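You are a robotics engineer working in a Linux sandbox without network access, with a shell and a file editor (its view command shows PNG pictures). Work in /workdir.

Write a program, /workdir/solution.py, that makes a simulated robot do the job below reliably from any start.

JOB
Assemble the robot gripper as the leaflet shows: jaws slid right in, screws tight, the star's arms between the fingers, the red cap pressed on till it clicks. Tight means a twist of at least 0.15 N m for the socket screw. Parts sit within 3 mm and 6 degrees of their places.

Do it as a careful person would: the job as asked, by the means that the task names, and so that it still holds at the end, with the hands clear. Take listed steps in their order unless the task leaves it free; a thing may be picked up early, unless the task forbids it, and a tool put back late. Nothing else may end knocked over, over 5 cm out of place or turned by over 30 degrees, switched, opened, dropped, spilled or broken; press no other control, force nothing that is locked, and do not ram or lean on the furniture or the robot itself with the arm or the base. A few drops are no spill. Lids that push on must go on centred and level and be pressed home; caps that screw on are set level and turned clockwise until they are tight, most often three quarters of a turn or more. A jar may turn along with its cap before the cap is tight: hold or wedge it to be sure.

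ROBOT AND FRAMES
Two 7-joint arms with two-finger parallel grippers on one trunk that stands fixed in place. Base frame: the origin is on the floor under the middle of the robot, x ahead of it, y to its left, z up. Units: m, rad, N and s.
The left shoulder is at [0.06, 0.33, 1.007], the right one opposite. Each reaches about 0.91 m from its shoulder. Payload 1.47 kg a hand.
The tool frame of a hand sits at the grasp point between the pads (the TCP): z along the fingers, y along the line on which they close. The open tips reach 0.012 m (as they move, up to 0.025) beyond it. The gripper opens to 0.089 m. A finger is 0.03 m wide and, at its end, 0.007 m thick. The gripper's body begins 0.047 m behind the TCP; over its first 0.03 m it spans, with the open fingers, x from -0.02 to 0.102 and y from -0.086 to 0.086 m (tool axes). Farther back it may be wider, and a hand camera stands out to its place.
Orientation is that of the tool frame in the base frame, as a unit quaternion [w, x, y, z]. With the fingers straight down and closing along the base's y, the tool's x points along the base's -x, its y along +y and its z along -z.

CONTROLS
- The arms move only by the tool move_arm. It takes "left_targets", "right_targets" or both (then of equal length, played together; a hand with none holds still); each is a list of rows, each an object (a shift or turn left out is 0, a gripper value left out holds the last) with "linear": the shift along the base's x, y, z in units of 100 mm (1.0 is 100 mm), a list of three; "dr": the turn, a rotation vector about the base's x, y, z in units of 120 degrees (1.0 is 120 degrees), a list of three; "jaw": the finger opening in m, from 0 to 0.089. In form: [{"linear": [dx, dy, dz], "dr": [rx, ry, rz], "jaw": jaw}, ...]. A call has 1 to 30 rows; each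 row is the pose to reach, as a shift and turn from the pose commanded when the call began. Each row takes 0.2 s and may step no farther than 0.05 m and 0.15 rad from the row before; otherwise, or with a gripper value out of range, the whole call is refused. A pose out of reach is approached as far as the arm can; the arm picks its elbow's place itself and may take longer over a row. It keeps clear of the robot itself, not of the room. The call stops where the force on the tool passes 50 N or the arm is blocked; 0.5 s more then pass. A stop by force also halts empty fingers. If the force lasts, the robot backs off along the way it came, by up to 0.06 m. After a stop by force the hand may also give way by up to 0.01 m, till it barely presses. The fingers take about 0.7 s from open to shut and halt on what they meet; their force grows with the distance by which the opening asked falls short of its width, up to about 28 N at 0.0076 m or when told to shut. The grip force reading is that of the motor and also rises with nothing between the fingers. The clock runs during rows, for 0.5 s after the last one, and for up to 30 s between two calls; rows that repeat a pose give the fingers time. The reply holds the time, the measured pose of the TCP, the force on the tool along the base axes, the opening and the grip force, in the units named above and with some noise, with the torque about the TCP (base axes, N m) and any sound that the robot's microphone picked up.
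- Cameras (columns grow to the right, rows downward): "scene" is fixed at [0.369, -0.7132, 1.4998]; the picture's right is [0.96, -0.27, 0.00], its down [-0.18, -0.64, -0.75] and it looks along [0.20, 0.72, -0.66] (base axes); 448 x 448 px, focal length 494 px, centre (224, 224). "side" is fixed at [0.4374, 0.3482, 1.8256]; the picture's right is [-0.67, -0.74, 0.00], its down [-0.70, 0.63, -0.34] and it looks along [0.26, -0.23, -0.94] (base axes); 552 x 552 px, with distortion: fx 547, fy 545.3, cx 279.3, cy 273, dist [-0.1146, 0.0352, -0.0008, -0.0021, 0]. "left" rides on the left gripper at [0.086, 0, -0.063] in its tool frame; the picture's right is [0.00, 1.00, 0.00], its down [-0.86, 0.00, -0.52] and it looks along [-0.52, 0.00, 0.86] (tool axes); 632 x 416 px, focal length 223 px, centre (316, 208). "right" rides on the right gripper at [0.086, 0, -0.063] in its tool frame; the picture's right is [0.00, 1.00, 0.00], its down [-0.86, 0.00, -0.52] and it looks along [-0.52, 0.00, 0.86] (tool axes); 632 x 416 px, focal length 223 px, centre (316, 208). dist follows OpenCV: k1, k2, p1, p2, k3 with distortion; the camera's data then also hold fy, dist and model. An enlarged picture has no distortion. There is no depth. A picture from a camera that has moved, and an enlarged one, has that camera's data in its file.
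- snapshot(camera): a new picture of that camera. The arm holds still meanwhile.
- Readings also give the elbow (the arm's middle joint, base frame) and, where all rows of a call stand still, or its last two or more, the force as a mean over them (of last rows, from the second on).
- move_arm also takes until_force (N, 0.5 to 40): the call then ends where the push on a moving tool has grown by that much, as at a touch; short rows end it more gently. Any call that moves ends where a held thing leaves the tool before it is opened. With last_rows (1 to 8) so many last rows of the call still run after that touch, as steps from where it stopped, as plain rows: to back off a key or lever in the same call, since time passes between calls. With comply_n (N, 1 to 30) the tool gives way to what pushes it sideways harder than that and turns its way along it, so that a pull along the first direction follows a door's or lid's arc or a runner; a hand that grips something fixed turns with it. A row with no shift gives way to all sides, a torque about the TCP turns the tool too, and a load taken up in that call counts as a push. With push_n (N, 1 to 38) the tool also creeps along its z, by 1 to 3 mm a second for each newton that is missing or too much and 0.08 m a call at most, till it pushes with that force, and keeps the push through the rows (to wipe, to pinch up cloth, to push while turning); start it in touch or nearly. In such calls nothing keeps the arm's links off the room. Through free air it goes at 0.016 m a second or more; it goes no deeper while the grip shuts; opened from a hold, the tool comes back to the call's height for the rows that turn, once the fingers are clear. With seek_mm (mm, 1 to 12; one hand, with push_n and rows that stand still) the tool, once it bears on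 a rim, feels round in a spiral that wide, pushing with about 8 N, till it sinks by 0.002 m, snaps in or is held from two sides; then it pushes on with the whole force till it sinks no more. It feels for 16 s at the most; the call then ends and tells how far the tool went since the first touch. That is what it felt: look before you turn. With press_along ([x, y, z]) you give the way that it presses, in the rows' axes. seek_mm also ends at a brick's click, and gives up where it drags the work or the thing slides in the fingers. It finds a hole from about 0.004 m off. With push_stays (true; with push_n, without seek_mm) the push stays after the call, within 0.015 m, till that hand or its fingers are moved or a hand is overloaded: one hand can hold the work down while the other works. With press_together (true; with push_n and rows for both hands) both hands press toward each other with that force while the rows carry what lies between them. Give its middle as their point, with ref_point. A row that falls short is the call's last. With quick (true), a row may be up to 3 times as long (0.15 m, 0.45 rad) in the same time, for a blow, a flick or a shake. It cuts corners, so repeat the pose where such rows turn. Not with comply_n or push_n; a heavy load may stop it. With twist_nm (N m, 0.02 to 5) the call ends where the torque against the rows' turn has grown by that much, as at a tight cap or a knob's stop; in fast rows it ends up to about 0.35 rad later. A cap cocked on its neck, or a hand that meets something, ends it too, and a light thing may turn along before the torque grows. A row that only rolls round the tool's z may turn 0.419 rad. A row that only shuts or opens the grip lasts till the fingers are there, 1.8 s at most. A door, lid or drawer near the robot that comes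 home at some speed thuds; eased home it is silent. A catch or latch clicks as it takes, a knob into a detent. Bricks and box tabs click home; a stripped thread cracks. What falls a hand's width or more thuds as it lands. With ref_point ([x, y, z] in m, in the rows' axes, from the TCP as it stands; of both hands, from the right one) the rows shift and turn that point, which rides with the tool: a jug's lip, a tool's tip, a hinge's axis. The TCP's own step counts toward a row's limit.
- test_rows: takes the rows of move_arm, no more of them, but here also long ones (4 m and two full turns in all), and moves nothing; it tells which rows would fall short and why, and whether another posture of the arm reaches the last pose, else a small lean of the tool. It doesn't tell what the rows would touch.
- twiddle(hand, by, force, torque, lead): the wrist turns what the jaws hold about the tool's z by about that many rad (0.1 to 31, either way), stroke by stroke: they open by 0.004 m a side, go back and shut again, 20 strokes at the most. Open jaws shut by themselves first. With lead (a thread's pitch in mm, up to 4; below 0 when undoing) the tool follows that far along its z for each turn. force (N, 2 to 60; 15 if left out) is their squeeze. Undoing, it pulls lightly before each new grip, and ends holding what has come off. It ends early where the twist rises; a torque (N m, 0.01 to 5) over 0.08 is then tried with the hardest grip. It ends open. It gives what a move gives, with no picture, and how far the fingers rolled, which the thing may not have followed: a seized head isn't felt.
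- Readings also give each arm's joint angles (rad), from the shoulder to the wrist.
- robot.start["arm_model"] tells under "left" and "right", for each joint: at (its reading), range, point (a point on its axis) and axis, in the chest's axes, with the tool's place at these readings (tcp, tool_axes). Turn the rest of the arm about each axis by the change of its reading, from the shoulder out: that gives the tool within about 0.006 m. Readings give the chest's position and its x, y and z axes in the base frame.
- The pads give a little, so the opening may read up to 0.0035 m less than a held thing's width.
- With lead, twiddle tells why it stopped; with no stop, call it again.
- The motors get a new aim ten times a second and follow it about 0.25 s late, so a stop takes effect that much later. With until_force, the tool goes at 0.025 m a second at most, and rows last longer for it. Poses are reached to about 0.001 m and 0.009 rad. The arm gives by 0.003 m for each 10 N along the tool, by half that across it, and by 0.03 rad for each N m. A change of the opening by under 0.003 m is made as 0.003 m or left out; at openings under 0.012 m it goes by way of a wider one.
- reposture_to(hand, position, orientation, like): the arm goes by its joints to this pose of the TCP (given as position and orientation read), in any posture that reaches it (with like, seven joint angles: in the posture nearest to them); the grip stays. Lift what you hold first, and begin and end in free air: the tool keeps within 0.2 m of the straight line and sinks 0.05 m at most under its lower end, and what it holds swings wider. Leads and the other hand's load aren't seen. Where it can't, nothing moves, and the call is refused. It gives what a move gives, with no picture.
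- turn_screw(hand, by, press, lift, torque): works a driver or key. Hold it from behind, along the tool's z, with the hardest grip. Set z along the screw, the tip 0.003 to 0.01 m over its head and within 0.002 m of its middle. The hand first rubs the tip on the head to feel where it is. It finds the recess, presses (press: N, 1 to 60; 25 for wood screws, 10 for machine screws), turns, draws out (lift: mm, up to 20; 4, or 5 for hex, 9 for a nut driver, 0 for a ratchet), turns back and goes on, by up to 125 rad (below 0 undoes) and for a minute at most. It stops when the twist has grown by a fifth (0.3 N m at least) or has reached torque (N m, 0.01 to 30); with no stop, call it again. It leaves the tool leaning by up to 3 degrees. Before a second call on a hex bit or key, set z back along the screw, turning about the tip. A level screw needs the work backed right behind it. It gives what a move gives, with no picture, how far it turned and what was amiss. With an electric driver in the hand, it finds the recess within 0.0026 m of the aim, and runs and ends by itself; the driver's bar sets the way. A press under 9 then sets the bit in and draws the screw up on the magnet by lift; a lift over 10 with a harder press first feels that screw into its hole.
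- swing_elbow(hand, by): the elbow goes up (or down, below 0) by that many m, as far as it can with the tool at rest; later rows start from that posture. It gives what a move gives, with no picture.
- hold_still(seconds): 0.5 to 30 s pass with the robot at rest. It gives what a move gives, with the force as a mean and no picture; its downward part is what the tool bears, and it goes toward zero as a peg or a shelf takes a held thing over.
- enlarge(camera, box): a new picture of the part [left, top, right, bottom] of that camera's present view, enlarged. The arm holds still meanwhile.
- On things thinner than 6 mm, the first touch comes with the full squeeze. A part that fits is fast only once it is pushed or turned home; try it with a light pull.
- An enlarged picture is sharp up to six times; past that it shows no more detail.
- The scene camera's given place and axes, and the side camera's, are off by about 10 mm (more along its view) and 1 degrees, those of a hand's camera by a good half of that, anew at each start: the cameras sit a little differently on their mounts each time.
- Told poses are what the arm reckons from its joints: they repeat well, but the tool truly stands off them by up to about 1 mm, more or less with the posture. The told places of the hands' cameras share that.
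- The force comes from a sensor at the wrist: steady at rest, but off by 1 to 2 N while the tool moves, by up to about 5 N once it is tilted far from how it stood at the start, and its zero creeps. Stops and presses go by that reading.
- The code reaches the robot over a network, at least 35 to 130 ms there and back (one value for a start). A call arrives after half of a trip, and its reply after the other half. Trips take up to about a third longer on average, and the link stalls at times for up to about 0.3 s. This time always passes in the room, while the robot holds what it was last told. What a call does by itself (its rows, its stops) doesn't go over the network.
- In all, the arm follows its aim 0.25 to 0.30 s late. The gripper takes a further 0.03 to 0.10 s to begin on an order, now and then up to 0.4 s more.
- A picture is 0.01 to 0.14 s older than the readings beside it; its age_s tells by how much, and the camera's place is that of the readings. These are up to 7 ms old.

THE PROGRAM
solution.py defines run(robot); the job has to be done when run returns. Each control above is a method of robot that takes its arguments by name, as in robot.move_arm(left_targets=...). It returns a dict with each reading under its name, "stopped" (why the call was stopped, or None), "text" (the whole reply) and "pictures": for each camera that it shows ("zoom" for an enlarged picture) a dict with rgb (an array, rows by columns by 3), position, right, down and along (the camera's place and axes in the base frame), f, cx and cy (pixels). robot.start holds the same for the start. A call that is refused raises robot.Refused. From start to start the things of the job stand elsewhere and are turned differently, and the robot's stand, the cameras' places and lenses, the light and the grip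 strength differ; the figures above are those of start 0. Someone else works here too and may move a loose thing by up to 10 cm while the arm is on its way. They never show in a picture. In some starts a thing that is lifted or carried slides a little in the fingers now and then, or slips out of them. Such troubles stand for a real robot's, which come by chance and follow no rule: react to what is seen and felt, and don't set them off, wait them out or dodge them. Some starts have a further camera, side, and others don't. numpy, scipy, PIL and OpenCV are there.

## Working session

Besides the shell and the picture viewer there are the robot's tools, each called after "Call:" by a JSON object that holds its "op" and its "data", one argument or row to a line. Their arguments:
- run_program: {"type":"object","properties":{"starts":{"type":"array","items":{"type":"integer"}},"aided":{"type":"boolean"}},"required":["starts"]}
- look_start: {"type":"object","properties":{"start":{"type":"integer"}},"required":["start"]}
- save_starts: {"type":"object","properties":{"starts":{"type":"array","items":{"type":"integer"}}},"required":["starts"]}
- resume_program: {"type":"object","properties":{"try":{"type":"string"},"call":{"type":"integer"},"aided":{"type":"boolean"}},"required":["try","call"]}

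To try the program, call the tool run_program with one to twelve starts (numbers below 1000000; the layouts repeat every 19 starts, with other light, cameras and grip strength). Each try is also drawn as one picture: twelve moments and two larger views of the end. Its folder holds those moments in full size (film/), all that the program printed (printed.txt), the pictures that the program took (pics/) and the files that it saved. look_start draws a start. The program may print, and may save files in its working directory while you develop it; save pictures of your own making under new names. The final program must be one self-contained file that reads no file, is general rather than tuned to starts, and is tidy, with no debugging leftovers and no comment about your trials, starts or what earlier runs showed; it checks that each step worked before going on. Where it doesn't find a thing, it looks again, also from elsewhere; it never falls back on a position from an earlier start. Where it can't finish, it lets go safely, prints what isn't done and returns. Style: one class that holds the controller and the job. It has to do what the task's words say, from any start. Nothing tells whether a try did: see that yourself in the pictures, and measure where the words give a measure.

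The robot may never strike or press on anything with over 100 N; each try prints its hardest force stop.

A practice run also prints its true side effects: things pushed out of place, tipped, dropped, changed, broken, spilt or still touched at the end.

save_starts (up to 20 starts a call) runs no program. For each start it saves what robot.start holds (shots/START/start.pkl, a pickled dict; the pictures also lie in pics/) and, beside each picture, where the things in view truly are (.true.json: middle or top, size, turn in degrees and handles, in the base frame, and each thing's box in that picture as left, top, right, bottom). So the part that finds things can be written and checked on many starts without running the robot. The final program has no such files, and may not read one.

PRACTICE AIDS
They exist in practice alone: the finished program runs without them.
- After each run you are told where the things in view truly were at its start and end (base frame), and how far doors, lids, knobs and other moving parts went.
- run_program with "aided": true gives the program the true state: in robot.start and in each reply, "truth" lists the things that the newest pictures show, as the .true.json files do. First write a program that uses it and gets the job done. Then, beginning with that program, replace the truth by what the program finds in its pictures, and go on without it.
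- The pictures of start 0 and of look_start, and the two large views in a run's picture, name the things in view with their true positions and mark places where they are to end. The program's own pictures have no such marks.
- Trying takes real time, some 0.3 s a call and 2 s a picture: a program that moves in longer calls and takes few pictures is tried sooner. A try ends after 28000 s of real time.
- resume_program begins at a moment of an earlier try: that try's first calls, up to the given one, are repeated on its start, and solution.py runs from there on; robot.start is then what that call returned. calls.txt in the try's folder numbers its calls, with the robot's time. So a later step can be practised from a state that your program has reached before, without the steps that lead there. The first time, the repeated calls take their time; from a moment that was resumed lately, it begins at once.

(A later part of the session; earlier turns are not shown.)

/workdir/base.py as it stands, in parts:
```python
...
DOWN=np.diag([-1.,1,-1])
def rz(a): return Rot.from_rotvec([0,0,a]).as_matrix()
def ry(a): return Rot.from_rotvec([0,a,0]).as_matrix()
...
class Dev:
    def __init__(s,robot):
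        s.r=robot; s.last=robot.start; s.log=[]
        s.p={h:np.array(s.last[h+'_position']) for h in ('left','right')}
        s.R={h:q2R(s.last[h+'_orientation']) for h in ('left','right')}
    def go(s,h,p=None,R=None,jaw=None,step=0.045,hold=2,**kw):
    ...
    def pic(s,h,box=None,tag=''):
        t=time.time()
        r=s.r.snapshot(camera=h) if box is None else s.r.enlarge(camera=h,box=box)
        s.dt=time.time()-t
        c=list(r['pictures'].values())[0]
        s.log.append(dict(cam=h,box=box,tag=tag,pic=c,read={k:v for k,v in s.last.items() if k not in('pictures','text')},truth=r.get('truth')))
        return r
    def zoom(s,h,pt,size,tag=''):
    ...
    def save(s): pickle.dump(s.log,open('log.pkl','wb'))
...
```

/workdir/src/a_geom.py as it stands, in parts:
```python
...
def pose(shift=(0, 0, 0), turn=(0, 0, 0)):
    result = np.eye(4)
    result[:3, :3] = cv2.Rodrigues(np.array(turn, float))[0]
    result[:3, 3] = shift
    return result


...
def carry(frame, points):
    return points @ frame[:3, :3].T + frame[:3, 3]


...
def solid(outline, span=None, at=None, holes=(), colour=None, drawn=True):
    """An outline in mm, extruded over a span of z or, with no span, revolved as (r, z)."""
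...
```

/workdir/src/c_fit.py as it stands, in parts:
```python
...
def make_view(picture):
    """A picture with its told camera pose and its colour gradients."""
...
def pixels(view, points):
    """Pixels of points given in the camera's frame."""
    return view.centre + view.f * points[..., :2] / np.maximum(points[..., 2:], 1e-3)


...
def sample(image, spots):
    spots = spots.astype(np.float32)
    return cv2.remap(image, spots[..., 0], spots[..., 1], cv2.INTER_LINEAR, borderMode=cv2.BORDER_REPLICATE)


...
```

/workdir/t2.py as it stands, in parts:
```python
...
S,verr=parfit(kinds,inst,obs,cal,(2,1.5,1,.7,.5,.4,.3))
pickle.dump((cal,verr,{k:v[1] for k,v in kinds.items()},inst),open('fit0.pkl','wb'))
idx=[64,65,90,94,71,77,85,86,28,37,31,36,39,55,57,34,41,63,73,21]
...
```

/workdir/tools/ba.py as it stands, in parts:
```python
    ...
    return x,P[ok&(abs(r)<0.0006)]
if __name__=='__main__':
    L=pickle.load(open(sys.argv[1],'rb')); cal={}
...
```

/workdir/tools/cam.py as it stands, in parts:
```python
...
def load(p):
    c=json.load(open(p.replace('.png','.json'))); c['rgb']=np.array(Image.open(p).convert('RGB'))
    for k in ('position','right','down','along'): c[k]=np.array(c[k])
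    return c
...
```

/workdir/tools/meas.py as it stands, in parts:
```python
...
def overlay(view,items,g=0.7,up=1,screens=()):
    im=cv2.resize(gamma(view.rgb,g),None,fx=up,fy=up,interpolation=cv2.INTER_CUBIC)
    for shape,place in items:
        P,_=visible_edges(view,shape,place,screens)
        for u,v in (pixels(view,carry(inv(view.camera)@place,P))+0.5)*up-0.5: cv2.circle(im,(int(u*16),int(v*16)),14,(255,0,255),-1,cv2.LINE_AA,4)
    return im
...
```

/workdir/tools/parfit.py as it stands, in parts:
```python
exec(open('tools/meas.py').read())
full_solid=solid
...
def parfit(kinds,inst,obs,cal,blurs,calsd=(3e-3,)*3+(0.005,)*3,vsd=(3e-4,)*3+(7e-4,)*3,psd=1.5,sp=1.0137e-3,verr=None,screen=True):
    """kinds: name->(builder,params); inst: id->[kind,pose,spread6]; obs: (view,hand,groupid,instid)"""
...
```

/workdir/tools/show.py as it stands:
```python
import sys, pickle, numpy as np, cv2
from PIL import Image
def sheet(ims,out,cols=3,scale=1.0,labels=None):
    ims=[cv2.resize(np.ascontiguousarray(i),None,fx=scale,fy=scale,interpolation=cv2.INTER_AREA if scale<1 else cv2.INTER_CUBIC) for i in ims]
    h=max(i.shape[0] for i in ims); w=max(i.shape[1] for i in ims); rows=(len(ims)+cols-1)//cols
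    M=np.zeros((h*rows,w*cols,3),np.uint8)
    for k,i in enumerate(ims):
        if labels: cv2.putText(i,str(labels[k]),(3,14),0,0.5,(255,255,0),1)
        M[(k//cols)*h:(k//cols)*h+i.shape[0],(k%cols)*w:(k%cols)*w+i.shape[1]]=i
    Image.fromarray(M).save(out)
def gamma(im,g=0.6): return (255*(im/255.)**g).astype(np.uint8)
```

View /workdir/v/a.png

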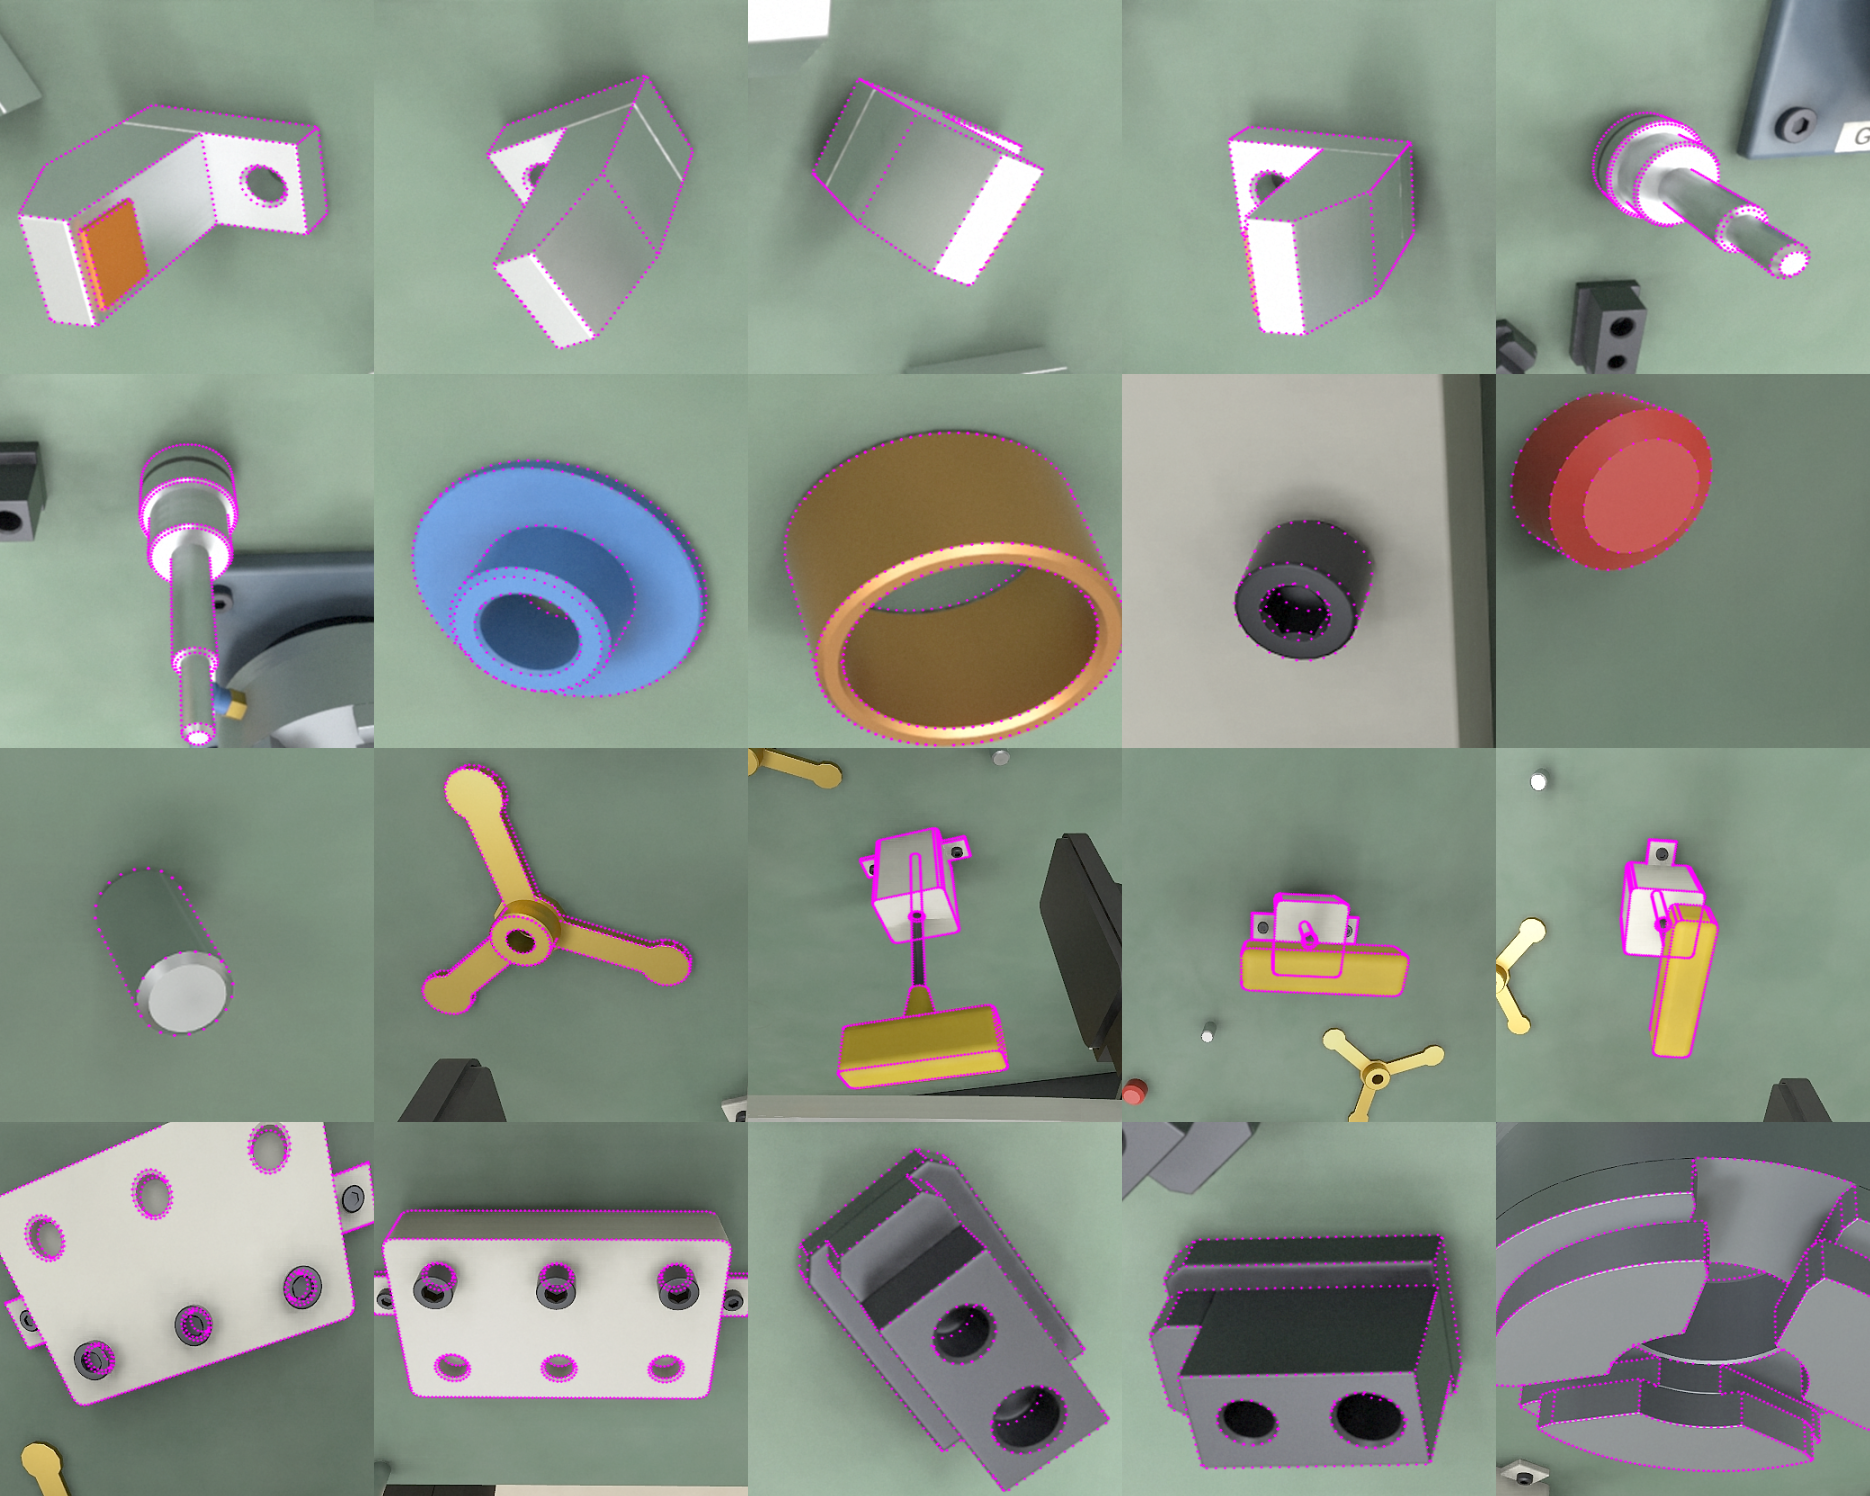

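```bash
cd /workdir; cat base.py > solution.py; cat >> solution.py <<'EOF'
def run(robot):
    d=Dev(robot); L='left'; Rr='right'; pi=np.pi
    d.go(Rr,[0.45,-0.14,0.92],rz(-pi/2)@ry(pi/2)@DOWN)
    T=np.array([0.45,0.07,0.98])
    for yaw,jaws in ((pi/2,(0.089,0.06,0.045,0.03,0.02,0.012,0.0)),(pi*0.75,(0.0,0.089)),(pi,(0.089,0.012)),(pi*1.25,(0.012,))):
        d.go(L,T,rz(yaw)@DOWN)
        for j in jaws:
            d.go(L,jaw=j,hold=4); print(j,d.last['left_gripper_width'],d.last['left_gripper_force'],d.last['clock'])
            d.zoom(Rr,T+[0,0,0.02],0.11,'G')
            if yaw==pi/2: d.pic(L,None,'own')
        d.zoom(Rr,T+[0,0,0.11],0.32,'Gw')
    for j in (0.089,0.045,0.02,0.0):
        d.go(Rr,[0.45,-0.3,0.92],rz(-pi/2)@DOWN,jaw=j,hold=4); d.pic(Rr,None,'own'); d.pic(Rr,[158,208,474,416],'ownz')
    d.save()
EOF
```

```text
(no output)
```

Call:
{"op": "run_program", "data": {
  "starts": [0],
  "aided": true
}}

```text
start 0: the program ran to its end; ended at 51 s after 52 calls; force stops 0; side effects: none; picture: runs/006_start0/film.png
truly, at the start (base frame, m): bronze guide sleeve middle [0.858, 0.381, 0.752], turned 159.0 degrees; piston middle [0.586, 0.166, 0.796], turned 48.0 degrees; blue chip cover middle [0.808, 0.148, 0.748], turned -140.0 degrees; black base jaw middle [0.505, 0.173, 0.755], turned -1.0 degrees; dowel pin middle [0.686, -0.154, 0.751], turned 35.0 degrees; aluminium finger middle [0.678, 0.248, 0.771], turned -7.0 degrees; black base jaw middle [0.485, 0.232, 0.755], turned 133.0 degrees; dowel pin middle [0.443, -0.107, 0.751], turned 35.0 degrees; aluminium finger middle [0.739, 0.216, 0.771], turned 106.0 degrees; black base jaw middle [0.527, 0.331, 0.755], turned -100.0 degrees; dowel pin middle [0.496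, -0.056, 0.751], turned 56.0 degrees; aluminium finger middle [0.631, 0.308, 0.771], turned -158.0 degrees; brass pusher star middle [0.657, -0.287, 0.747], turned 142.0 degrees; socket screw middle [0.565, -0.155, 0.758], turned -90.0 degrees; socket screw middle [0.565, -0.195, 0.758], turned -90.0 degrees; socket screw middle [0.565, -0.235, 0.758], turned -90.0 degrees
truly, at the end (base frame, m): bronze guide sleeve middle [0.858, 0.381, 0.752], turned 159.0 degrees; piston middle [0.586, 0.166, 0.796], turned 48.0 degrees; blue chip cover middle [0.808, 0.148, 0.748], turned -140.0 degrees; black base jaw middle [0.505, 0.173, 0.755], turned -1.0 degrees; dowel pin middle [0.686, -0.154, 0.751], turned 35.0 degrees; aluminium finger middle [0.678, 0.248, 0.771], turned -7.0 degrees; black base jaw middle [0.485, 0.232, 0.755], turned 133.0 degrees; dowel pin middle [0.443, -0.107, 0.751], turned 35.0 degrees; aluminium finger middle [0.739, 0.216, 0.771], turned 106.0 degrees; black base jaw middle [0.527, 0.331, 0.755], turned -100.0 degrees; dowel pin middle [0.496, -0.056, 0.751], turned 56.0 degrees; aluminium finger middle [0.631, 0.308, 0.771], turned -158.0 degrees; brass pusher star middle [0.657, -0.287, 0.747], turned 142.0 degrees; socket screw middle [0.565, -0.155, 0.758], turned -90.0 degrees; socket screw middle [0.565, -0.195, 0.758], turned -90.0 degrees; socket screw middle [0.565, -0.235, 0.758], turned -90.0 degrees
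0.089 0.0887 0.0 10.4
0.06 0.06 0.0 12.5
0.045 0.0447 0.0 14.5
0.03 0.0299 0.1 16.6
0.02 0.02 0.1 18.7
0.012 0.0119 0.0 20.8
0.0 0.0 22.6 22.8
0.0 0.0 22.7 27.1
0.089 0.0887 0.1 29.5
0.089 0.0887 0.0 33.6
0.012 0.0125 0.1 36.0
0.012 0.0125 0.0 40.1
```

```bash
cd /workdir; cat > t3.py <<'EOF'
exec(open('tools/meas.py').read())
L=pickle.load(open('runs/006_start0/log.pkl','rb')); cal=pickle.load(open('fit0.pkl','rb'))[0]
def tool(r,h):
    q=r[h+'_orientation']; T=pose(r[h+'_position']); T[:3,:3]=Rotation.from_quat(q[1:]+q[:1]).as_matrix(); return T
def ortho(e,axis,off,half,z0,z1,s):
    v=make_view(e['pic']); cam=v.told@cal['right']; T=tool(e['read'],'left')
    a,z=np.meshgrid(np.arange(-half,half,1/s),np.arange(z0,z1,1/s)); P=np.stack([a*0+off,a,z] if axis=='y' else [a,a*0+off,z],-1)*MM
    im=gamma(sample(v.rgb,pixels(v,carry(inv(cam)@T,P))),0.55); st=10 if s>4 else 50
    for k in range(-300,300,st):
        if -half<k<half: im[::6,int((k+half)*s)]=(255,0,0); cv2.putText(im,str(k),(int((k+half)*s),10),0,0.35,(0,0,255))
        if z0<k<z1: im[int((k-z0)*s),::6]=(255,0,0); cv2.putText(im,str(k),(0,int((k-z0)*s)),0,0.35,(0,0,255))
    return im
if __name__=='__main__':
    print([(i,e['tag'],e['read']['left_gripper_width']) for i,e in enumerate(L)])
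    sheet([ortho(L[0],'y',-15,90,-60,30,5),ortho(L[10],'y',-15,90,-60,30,5),np.hstack([ortho(L[18],'x',50,45,-60,30,5),ortho(L[19],'x',13,45,-60,30,5)]),np.hstack([ortho(L[14],'y',0,150,-270,30,1.5),ortho(L[20],'x',0,150,-270,30,1.5)]),
      gamma(L[24]['pic']['rgb'],.5),gamma(L[28]['pic']['rgb'],.5)],'v/a.png',2)
EOF
python3 t3.py
```

```text
[(0, 'G', 0.0887), (1, 'own', 0.0887), (2, 'G', 0.06), (3, 'own', 0.06), (4, 'G', 0.0447), (5, 'own', 0.0447), (6, 'G', 0.0299), (7, 'own', 0.0299), (8, 'G', 0.02), (9, 'own', 0.02), (10, 'G', 0.0119), (11, 'own', 0.0119), (12, 'G', 0.0), (13, 'own', 0.0), (14, 'Gw', 0.0), (15, 'G', 0.0), (16, 'G', 0.0887), (17, 'Gw', 0.0887), (18, 'G', 0.0887), (19, 'G', 0.0125), (20, 'Gw', 0.0125), (21, 'G', 0.0125), (22, 'Gw', 0.0125), (23, 'own', 0.0125), (24, 'ownz', 0.0125), (25, 'own', 0.0125), (26, 'ownz', 0.0125), (27, 'own', 0.0125), (28, 'ownz', 0.0125), (29, 'own', 0.0125), (30, 'ownz', 0.0125)]
```

View /workdir/v/a.png

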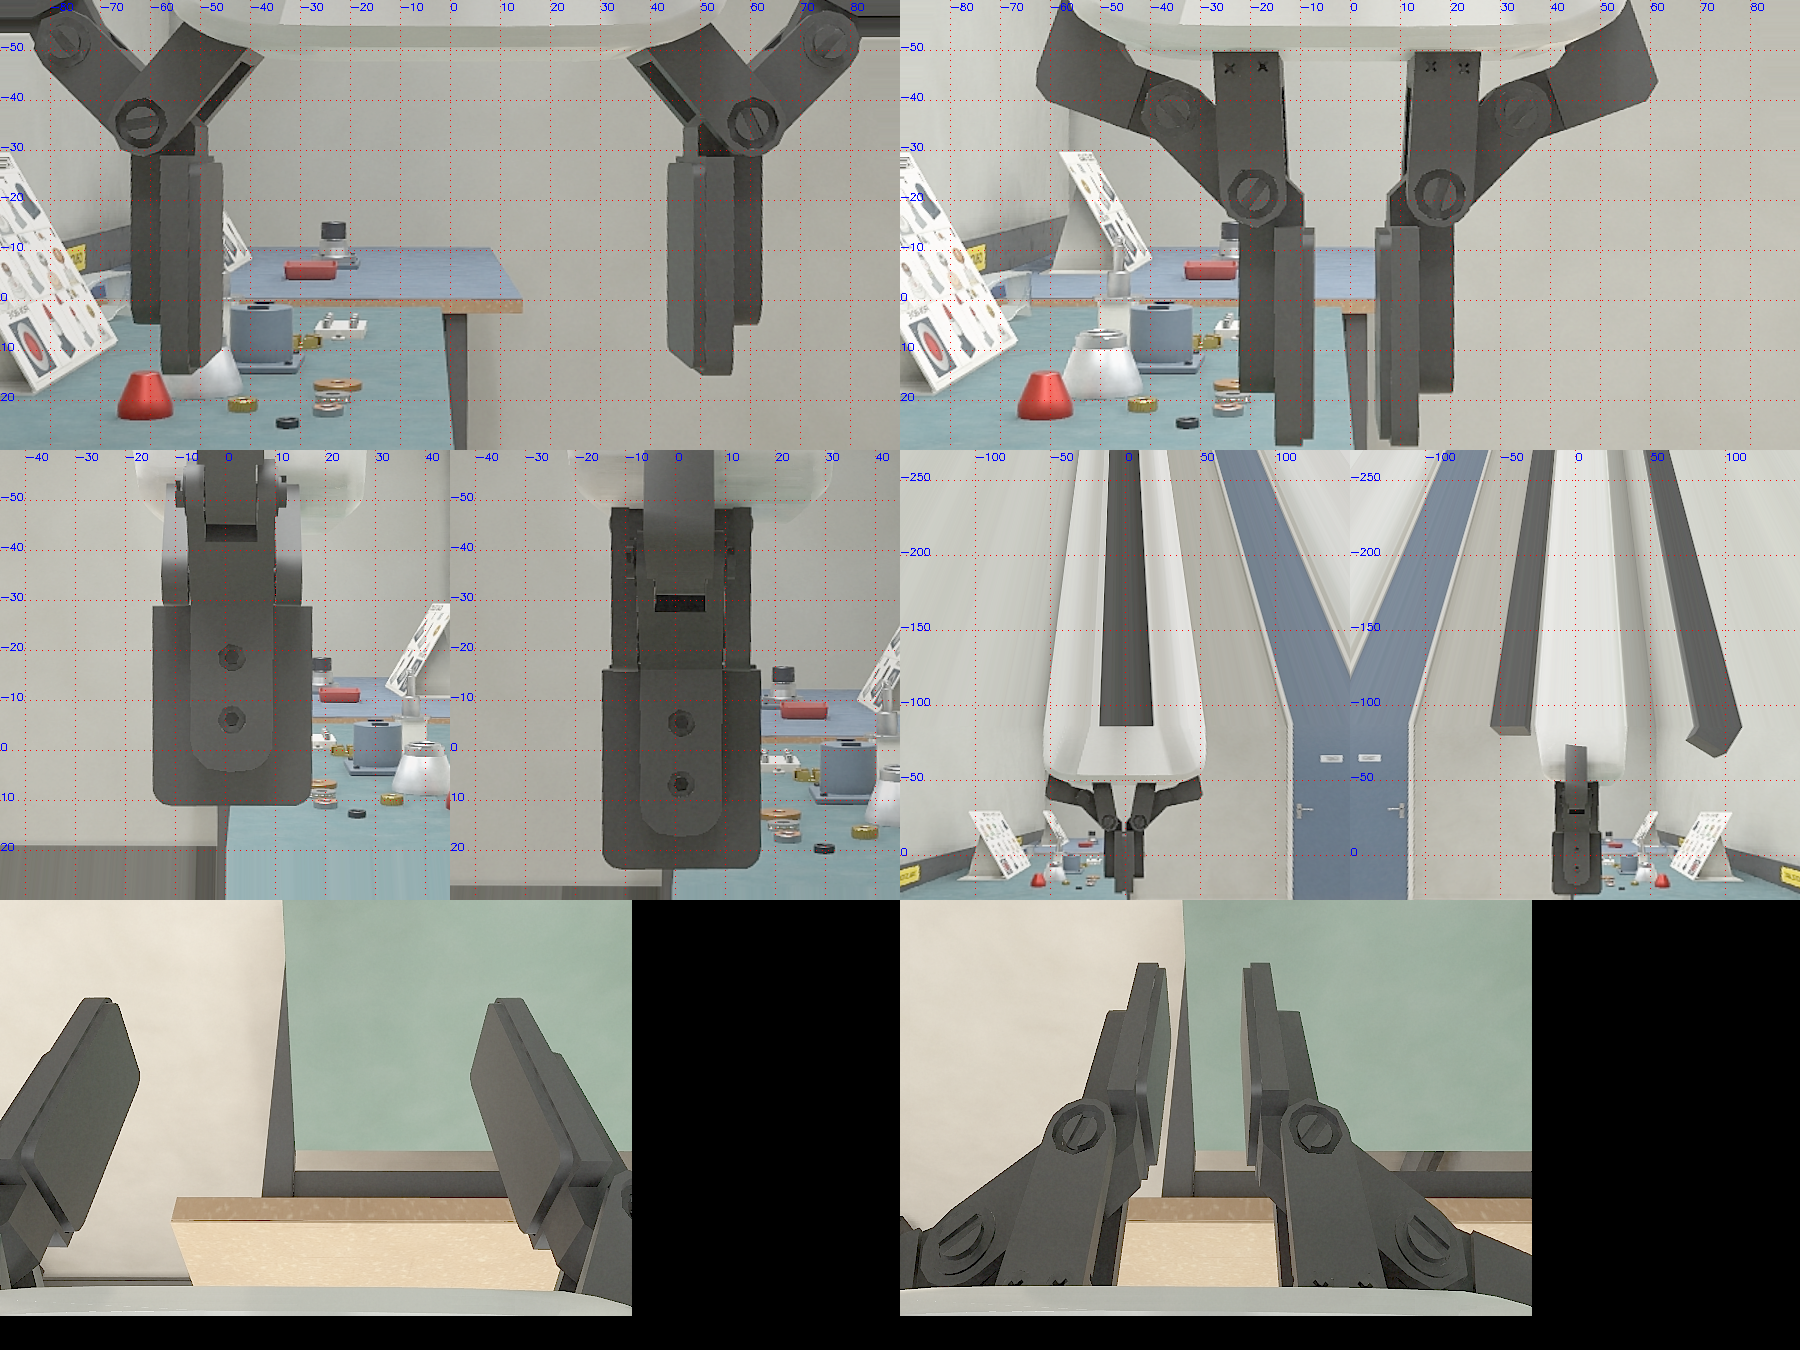

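```bash
cd /workdir
cat > t4.py <<'EOF'
exec(open('tools/parfit.py').read())
L=pickle.load(open('runs/005_start0/log.pkl','rb'))
seen=set()
for e in L[26:]:
    r=e['read']; h=e['cam']
    if r['clock'] not in seen: seen.add(r['clock']); print(h,r[h+'_position'],r[h+'_joint angles'])
L=pickle.load(open('runs/006_start0/log.pkl','rb')); cal=pickle.load(open('fit0.pkl','rb'))[0]
def tool(r,h):
    q=r[h+'_orientation']; T=pose(r[h+'_position']); T[:3,:3]=Rotation.from_quat(q[1:]+q[:1]).as_matrix(); return T
L5=pickle.load(open('runs/005_start0/log.pkl','rb'))
for h in HANDS: print(np.mean([inv(tool(e['read'],h))@make_view(e['pic']).told for e in L5[7:] if e['cam']==h],0)[:3])
EOF
python3 t4.py
```

```text
right [0.62, -0.1499, 0.8787] [0.363, 0.48, -0.063, 1.656, 0.035, 1.009, -1.351]
right [0.6393, -0.1997, 0.8787] [0.171, 0.497, 0.063, 1.628, -0.038, 1.018, -2.597]
right [0.5793, -0.1998, 0.8586] [0.456, 0.346, -0.229, 1.93, 0.103, 0.873, 0.169]
right [0.6195, -0.2502, 0.8784] [0.525, 0.438, -0.443, 1.77, 0.22, 0.979, 1.555]
right [0.7193, -0.2003, 0.9786] [0.367, 0.834, -0.384, 0.826, 0.281, 1.518, 1.646]
right [0.7197, -0.1999, 0.979] [0.253, 0.817, -0.126, 0.82, 0.093, 1.506, 0.117]
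right [0.7196, -0.1998, 0.9787] [0.138, 0.826, 0.127, 0.805, -0.094, 1.517, -1.408]
right [0.72, -0.1997, 0.979] [0.058, 0.838, 0.312, 0.805, -0.232, 1.524, -2.562]
left [0.5496, 0.2501, 0.8998] [1.1, 0.284, -1.0, 2.037, 0.29, 0.969, -1.59]
left [0.5498, 0.2501, 0.8999] [1.321, 0.466, -1.283, 2.023, 0.522, 1.037, -0.257]
left [0.58, 0.2503, 0.8999] [1.272, 0.81, -1.414, 1.862, 0.848, 1.258, 1.148]
left [0.5198, 0.2198, 0.8996] [1.005, 0.129, -0.791, 2.133, 0.113, 0.923, -2.789]
left [0.7198, 0.2501, 0.9005] [0.489, 0.855, -0.646, 1.115, 0.487, 1.319, -3.042]
left [0.7499, 0.2999, 0.8996] [0.377, 1.038, -0.799, 0.843, 0.665, 1.461, -1.538]
left [0.7498, 0.2198, 0.9003] [0.504, 1.169, -1.073, 0.714, 0.939, 1.578, 1.447]
left [0.6497, 0.05, 0.9297] [1.04, 1.005, -1.187, 1.124, 0.906, 1.517, 1.707]
left [0.6499, 0.0499, 0.9301] [0.977, 0.911, -0.99, 1.127, 0.726, 1.445, 0.171]
left [0.65, 0.05, 0.9295] [0.883, 0.817, -0.761, 1.148, 0.539, 1.37, -1.353]
left [0.6499, 0.0498, 0.9299] [0.752, 0.742, -0.508, 1.164, 0.346, 1.316, -2.868]
[[ 0.0008 -0.8561 -0.5167  0.086 ]
 [ 1.      0.0007  0.0004  0.    ]
 [ 0.     -0.5167  0.8561 -0.0625]]
[[ 0.0003 -0.8559 -0.5171  0.0862]
 [ 1.      0.0003  0.0002  0.0001]
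 [ 0.     -0.5171  0.8559 -0.0637]]
```

```bash
cd /workdir; cat > t4.py <<'EOF'
exec(open('tools/parfit.py').read())
def tool(r,h):
    q=r[h+'_orientation']; T=pose(r[h+'_position']); T[:3,:3]=Rotation.from_quat(q[1:]+q[:1]).as_matrix(); return T
L5=pickle.load(open('runs/005_start0/log.pkl','rb'))
for e in L5[7::5]:
    h=e['cam']; print(h,(inv(tool(e['read'],h))@make_view(e['pic']).told)[:3,3],end='|')
print()
for s in range(0,12):
    d=pickle.load(open(f'shots/{s}/start.pkl','rb'))
    print(s,[(inv(tool(d,h))@make_view(d['pictures'][h]).told)[:3,3] for h in HANDS], d['left_joint angles'], d['right_joint angles'])
EOF
python3 t4.py
```

```text
right [ 0.086  -0.0001 -0.0632]|right [ 0.0864  0.0004 -0.0636]|right [ 0.0862  0.     -0.0635]|right [ 0.0861 -0.0004 -0.0636]|right [ 0.0858  0.0002 -0.0636]|right [ 0.0858  0.0002 -0.0638]|right [ 0.0861 -0.0002 -0.0638]|right [ 0.0866  0.0005 -0.0639]|right [ 0.0864 -0.0002 -0.064 ]|right [ 0.0864 -0.0001 -0.064 ]|right [ 0.086  -0.     -0.0635]|left [ 0.0853 -0.0008 -0.0626]|left [ 0.087  -0.0011 -0.0626]|left [ 0.0867  0.0006 -0.0627]|left [ 0.0867  0.0006 -0.0626]|left [ 0.0852  0.0009 -0.0623]|left [ 0.0855  0.0006 -0.0621]|left [ 0.087   0.001  -0.0623]|left [ 0.0867 -0.0009 -0.0625]|left [ 0.0854  0.0008 -0.0627]|
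0 [array([ 0.0855,  0.0007, -0.0626]), array([ 0.0859, -0.0002, -0.0633])] [1.442, -0.819, -0.775, 2.129, -0.541, 1.653, -2.339] [0.983, -0.318, -0.302, 1.915, -0.093, 1.531, -2.442]
1 [array([ 0.0854,  0.001 , -0.0625]), array([ 0.0858, -0.0005, -0.0639])] [1.07, -0.442, -0.398, 2.073, -0.166, 1.482, -2.421] [1.04, -0.466, -0.375, 2.039, -0.166, 1.541, -2.435]
2 [array([ 0.0851,  0.0006, -0.0628]), array([ 0.086 , -0.0004, -0.0639])] [0.094, 0.159, 0.428, 1.688, -0.068, 1.309, -2.608] [1.318, -0.698, -0.77, 2.211, -0.466, 1.482, -2.417]
3 [array([ 0.0849, -0.0004, -0.0623]), array([ 0.0863, -0.0005, -0.0636])] [1.073, -0.644, -0.592, 2.126, -0.342, 1.574, -2.562] [1.452, -0.347, -0.874, 2.061, -0.274, 1.318, -2.464]
4 [array([ 0.0864,  0.001 , -0.0623]), array([ 0.086 ,  0.0002, -0.064 ])] [0.925, -0.534, -0.738, 2.217, -0.36, 1.353, -2.8] [-0.887, -0.279, 0.278, 2.053, 0.077, 1.36, 2.506]
5 [array([ 0.0875, -0.0003, -0.0623]), array([ 0.0862,  0.0003, -0.0637])] [1.269, -0.506, -0.86, 2.147, -0.386, 1.358, -2.583] [1.124, -0.511, -0.442, 2.077, -0.211, 1.534, -2.4]
6 [array([ 0.0868,  0.0009, -0.0624]), array([ 0.0859,  0.0001, -0.0637])] [0.911, -0.166, -0.398, 2.018, -0.066, 1.276, -2.604] [1.304, -0.796, -0.682, 2.087, -0.473, 1.71, -2.424]
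7 [array([ 0.086 , -0.0012, -0.0624]), array([ 0.0867, -0.0001, -0.0638])] [0.667, -0.349, -0.278, 2.22, -0.099, 1.258, -2.705] [1.497, -0.379, -0.881, 1.965, -0.293, 1.429, -2.447]
8 [array([ 0.0871, -0.0003, -0.0623]), array([ 0.0865,  0.0002, -0.0637])] [1.518, -0.538, -1.098, 2.086, -0.487, 1.347, -2.541] [1.414, -0.557, -0.838, 2.14, -0.41, 1.41, -2.412]
9 [array([ 0.0866, -0.0013, -0.0622]), array([ 0.0866,  0.0004, -0.0641])] [0.904, -0.539, -0.473, 2.032, -0.237, 1.6, -2.66] [0.63, -0.176, 0.059, 1.915, 0.01, 1.4, -2.454]
10 [array([ 0.0858, -0.0012, -0.0623]), array([ 0.0867,  0.0002, -0.0636])] [0.641, -0.188, 0.045, 1.969, 0.009, 1.36, -2.457] [-1.052, -0.562, 0.763, 2.073, 0.377, 1.503, 2.74]
11 [array([ 0.0869,  0.0004, -0.0622]), array([ 0.0862,  0.0001, -0.0637])] [1.417, -0.789, -0.81, 2.206, -0.541, 1.545, -2.346] [0.538, -0.091, -0.012, 1.948, -0.002, 1.285, -2.615]
```

```bash
cd /workdir; cat > t4.py <<'EOF'
exec(open('tools/parfit.py').read())
L=pickle.load(open('runs/006_start0/log.pkl','rb')); cal=pickle.load(open('fit0.pkl','rb'))[0]
MOUNT=mm(86,0,-63)@mm(ry=-31.11)@mm(rz=90); print(MOUNT)
def tip(w): return np.sqrt(55**2-(w/2-9)**2)-29.9
def tongue(hw,z0,z1,r0,r1,n=4):
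    half=(arc(r0,-90,0,(hw-r0,z0+r0),n) if r0 else [(hw,z0)])+arc(r1,0,90,(hw-r1,z1-r1),n)
    return half+[(-x,z) for x,z in half[::-1]]
so=mm(rx=90)
kinds=dict(f=(lambda p:[solid(tongue(p.pw,p.p0,p.p1,p.pr,p.pr),(-p.y1,0),at=so),solid(tongue(p.w,p.z0,0,0,p.r),(-p.y2,-p.y1),at=so),solid(tongue(p.bw,-50,p.b1,0,p.br),(-p.y3,-p.y2),at=so),
   rod(p.dr,-p.dx,p.dx,at=mm(0,p.dy,p.dz,ry=90)),box((-14,14),(-2,17),(-62,-45),drawn=False)],dict(pw=15,p0=-39.5,p1=-1,pr=3,y1=2,w=16,z0=-40,r=3.5,y2=7.3,bw=8.5,b1=-6.5,br=7,y3=14.5,dr=5.7,dx=14,dy=11,dz=-46)))
inst={};obs=[]
for i,e in enumerate(L):
    if e['tag'].startswith('own'):
        h=e['cam']; v=make_view(e['pic']); v.told=MOUNT; w=e['read'][h+'_gripper_width']/MM
        if w<5: continue
        for a in (0,180): inst[i,a]=['f',mm(rz=a)@mm(0,w/2,tip(w)),(0,.15,0.05,0,0,0)]; obs.append((v,h,h,(i,a)))
S,verr=parfit(kinds,inst,obs,cal,(.7,.5,.4,.3,.2,.2),calsd=(1e-9,)*6,vsd=(1e-3,)*3+(1e-3,)*3,screen=False,psd=.5); print(verr)
sheet([overlay(o[0],[(S['f'],inst[o[3][0],a][1]) for a in (0,180)],0.5) for o in obs if o[3] in((24,0),(28,0))],'v/a.png',2,1.3)
EOF
python3 t4.py | cut -c1-700
```

```text
[[ 0.     -0.8562 -0.5167  0.086 ]
 [ 1.      0.      0.      0.    ]
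 [ 0.     -0.5167  0.8562 -0.063 ]
 [ 0.      0.      0.      1.    ]]
f pw=14.61 p0=-38.59 p1=-1.40 pr=2.90 y1=2.10 w=15.69 z0=-39.75 r=3.74? y2=6.98 bw=7.85 b1=-7.11? br=7.18? y3=13.74 dr=5.99 dx=13.22 dy=10.72 dz=-45.91
(1, 0) [ 0.   44.56 12.23] 0.0 0.54; (1, 180) [  0.   -44.54  12.22] 180.0 0.61; (3, 0) [ 0.   30.1  20.95] 0.0 0.55; (3, 180) [  0.   -30.07  20.94] 180.0 0.62; (5, 0) [-0.   22.57 23.45] -0.0 0.57; (5, 180) [  0.   -22.56  23.45] 180.0 0.61; (7, 0) [-0.   15.06 24.78] -0.0 0.6; (7, 180) [ -0.   -15.07  24.77] 180.0 0.65; (9, 0) [-0.   10.05 25.09] -0.0 0.58; (9, 180) [ -0.   -10.05  25.09] 180.0 0.62; (11, 0) [-0.    6.   25.01] -0.0 0.53; (11, 180) [ 0.   -6.05 25.02] 180.0 0.54; (23, 0) [-0.   44.24 12.24] 0.0 0.64; (23, 180) [ -0.   -44.26  12.23] 180.0 0.62; (24, 0) [-0.   44.19 12.22] 0.0 0.69; (24, 180) [ -0.   -44.18  12.22] 180.0 0.66; (25, 0) [-0.   22.56 23.39] 0.0 0.75; (25, 180
 right [ 0.0041 -0.0009 -0.0052] [-0.0009 -0.008   0.0017]
 left [ 0.0008 -0.0051  0.0042] [-0.0022 -0.0059  0.0178]
view err sd [0.     0.0006 0.0007 0.0003 0.0001 0.0007]
{'left': array([-0.    , -0.0007,  0.0011,  0.0002, -0.0005,  0.0008]), 'right': array([ 0.    ,  0.0006, -0.0002, -0.0004, -0.0002, -0.0006])}
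```

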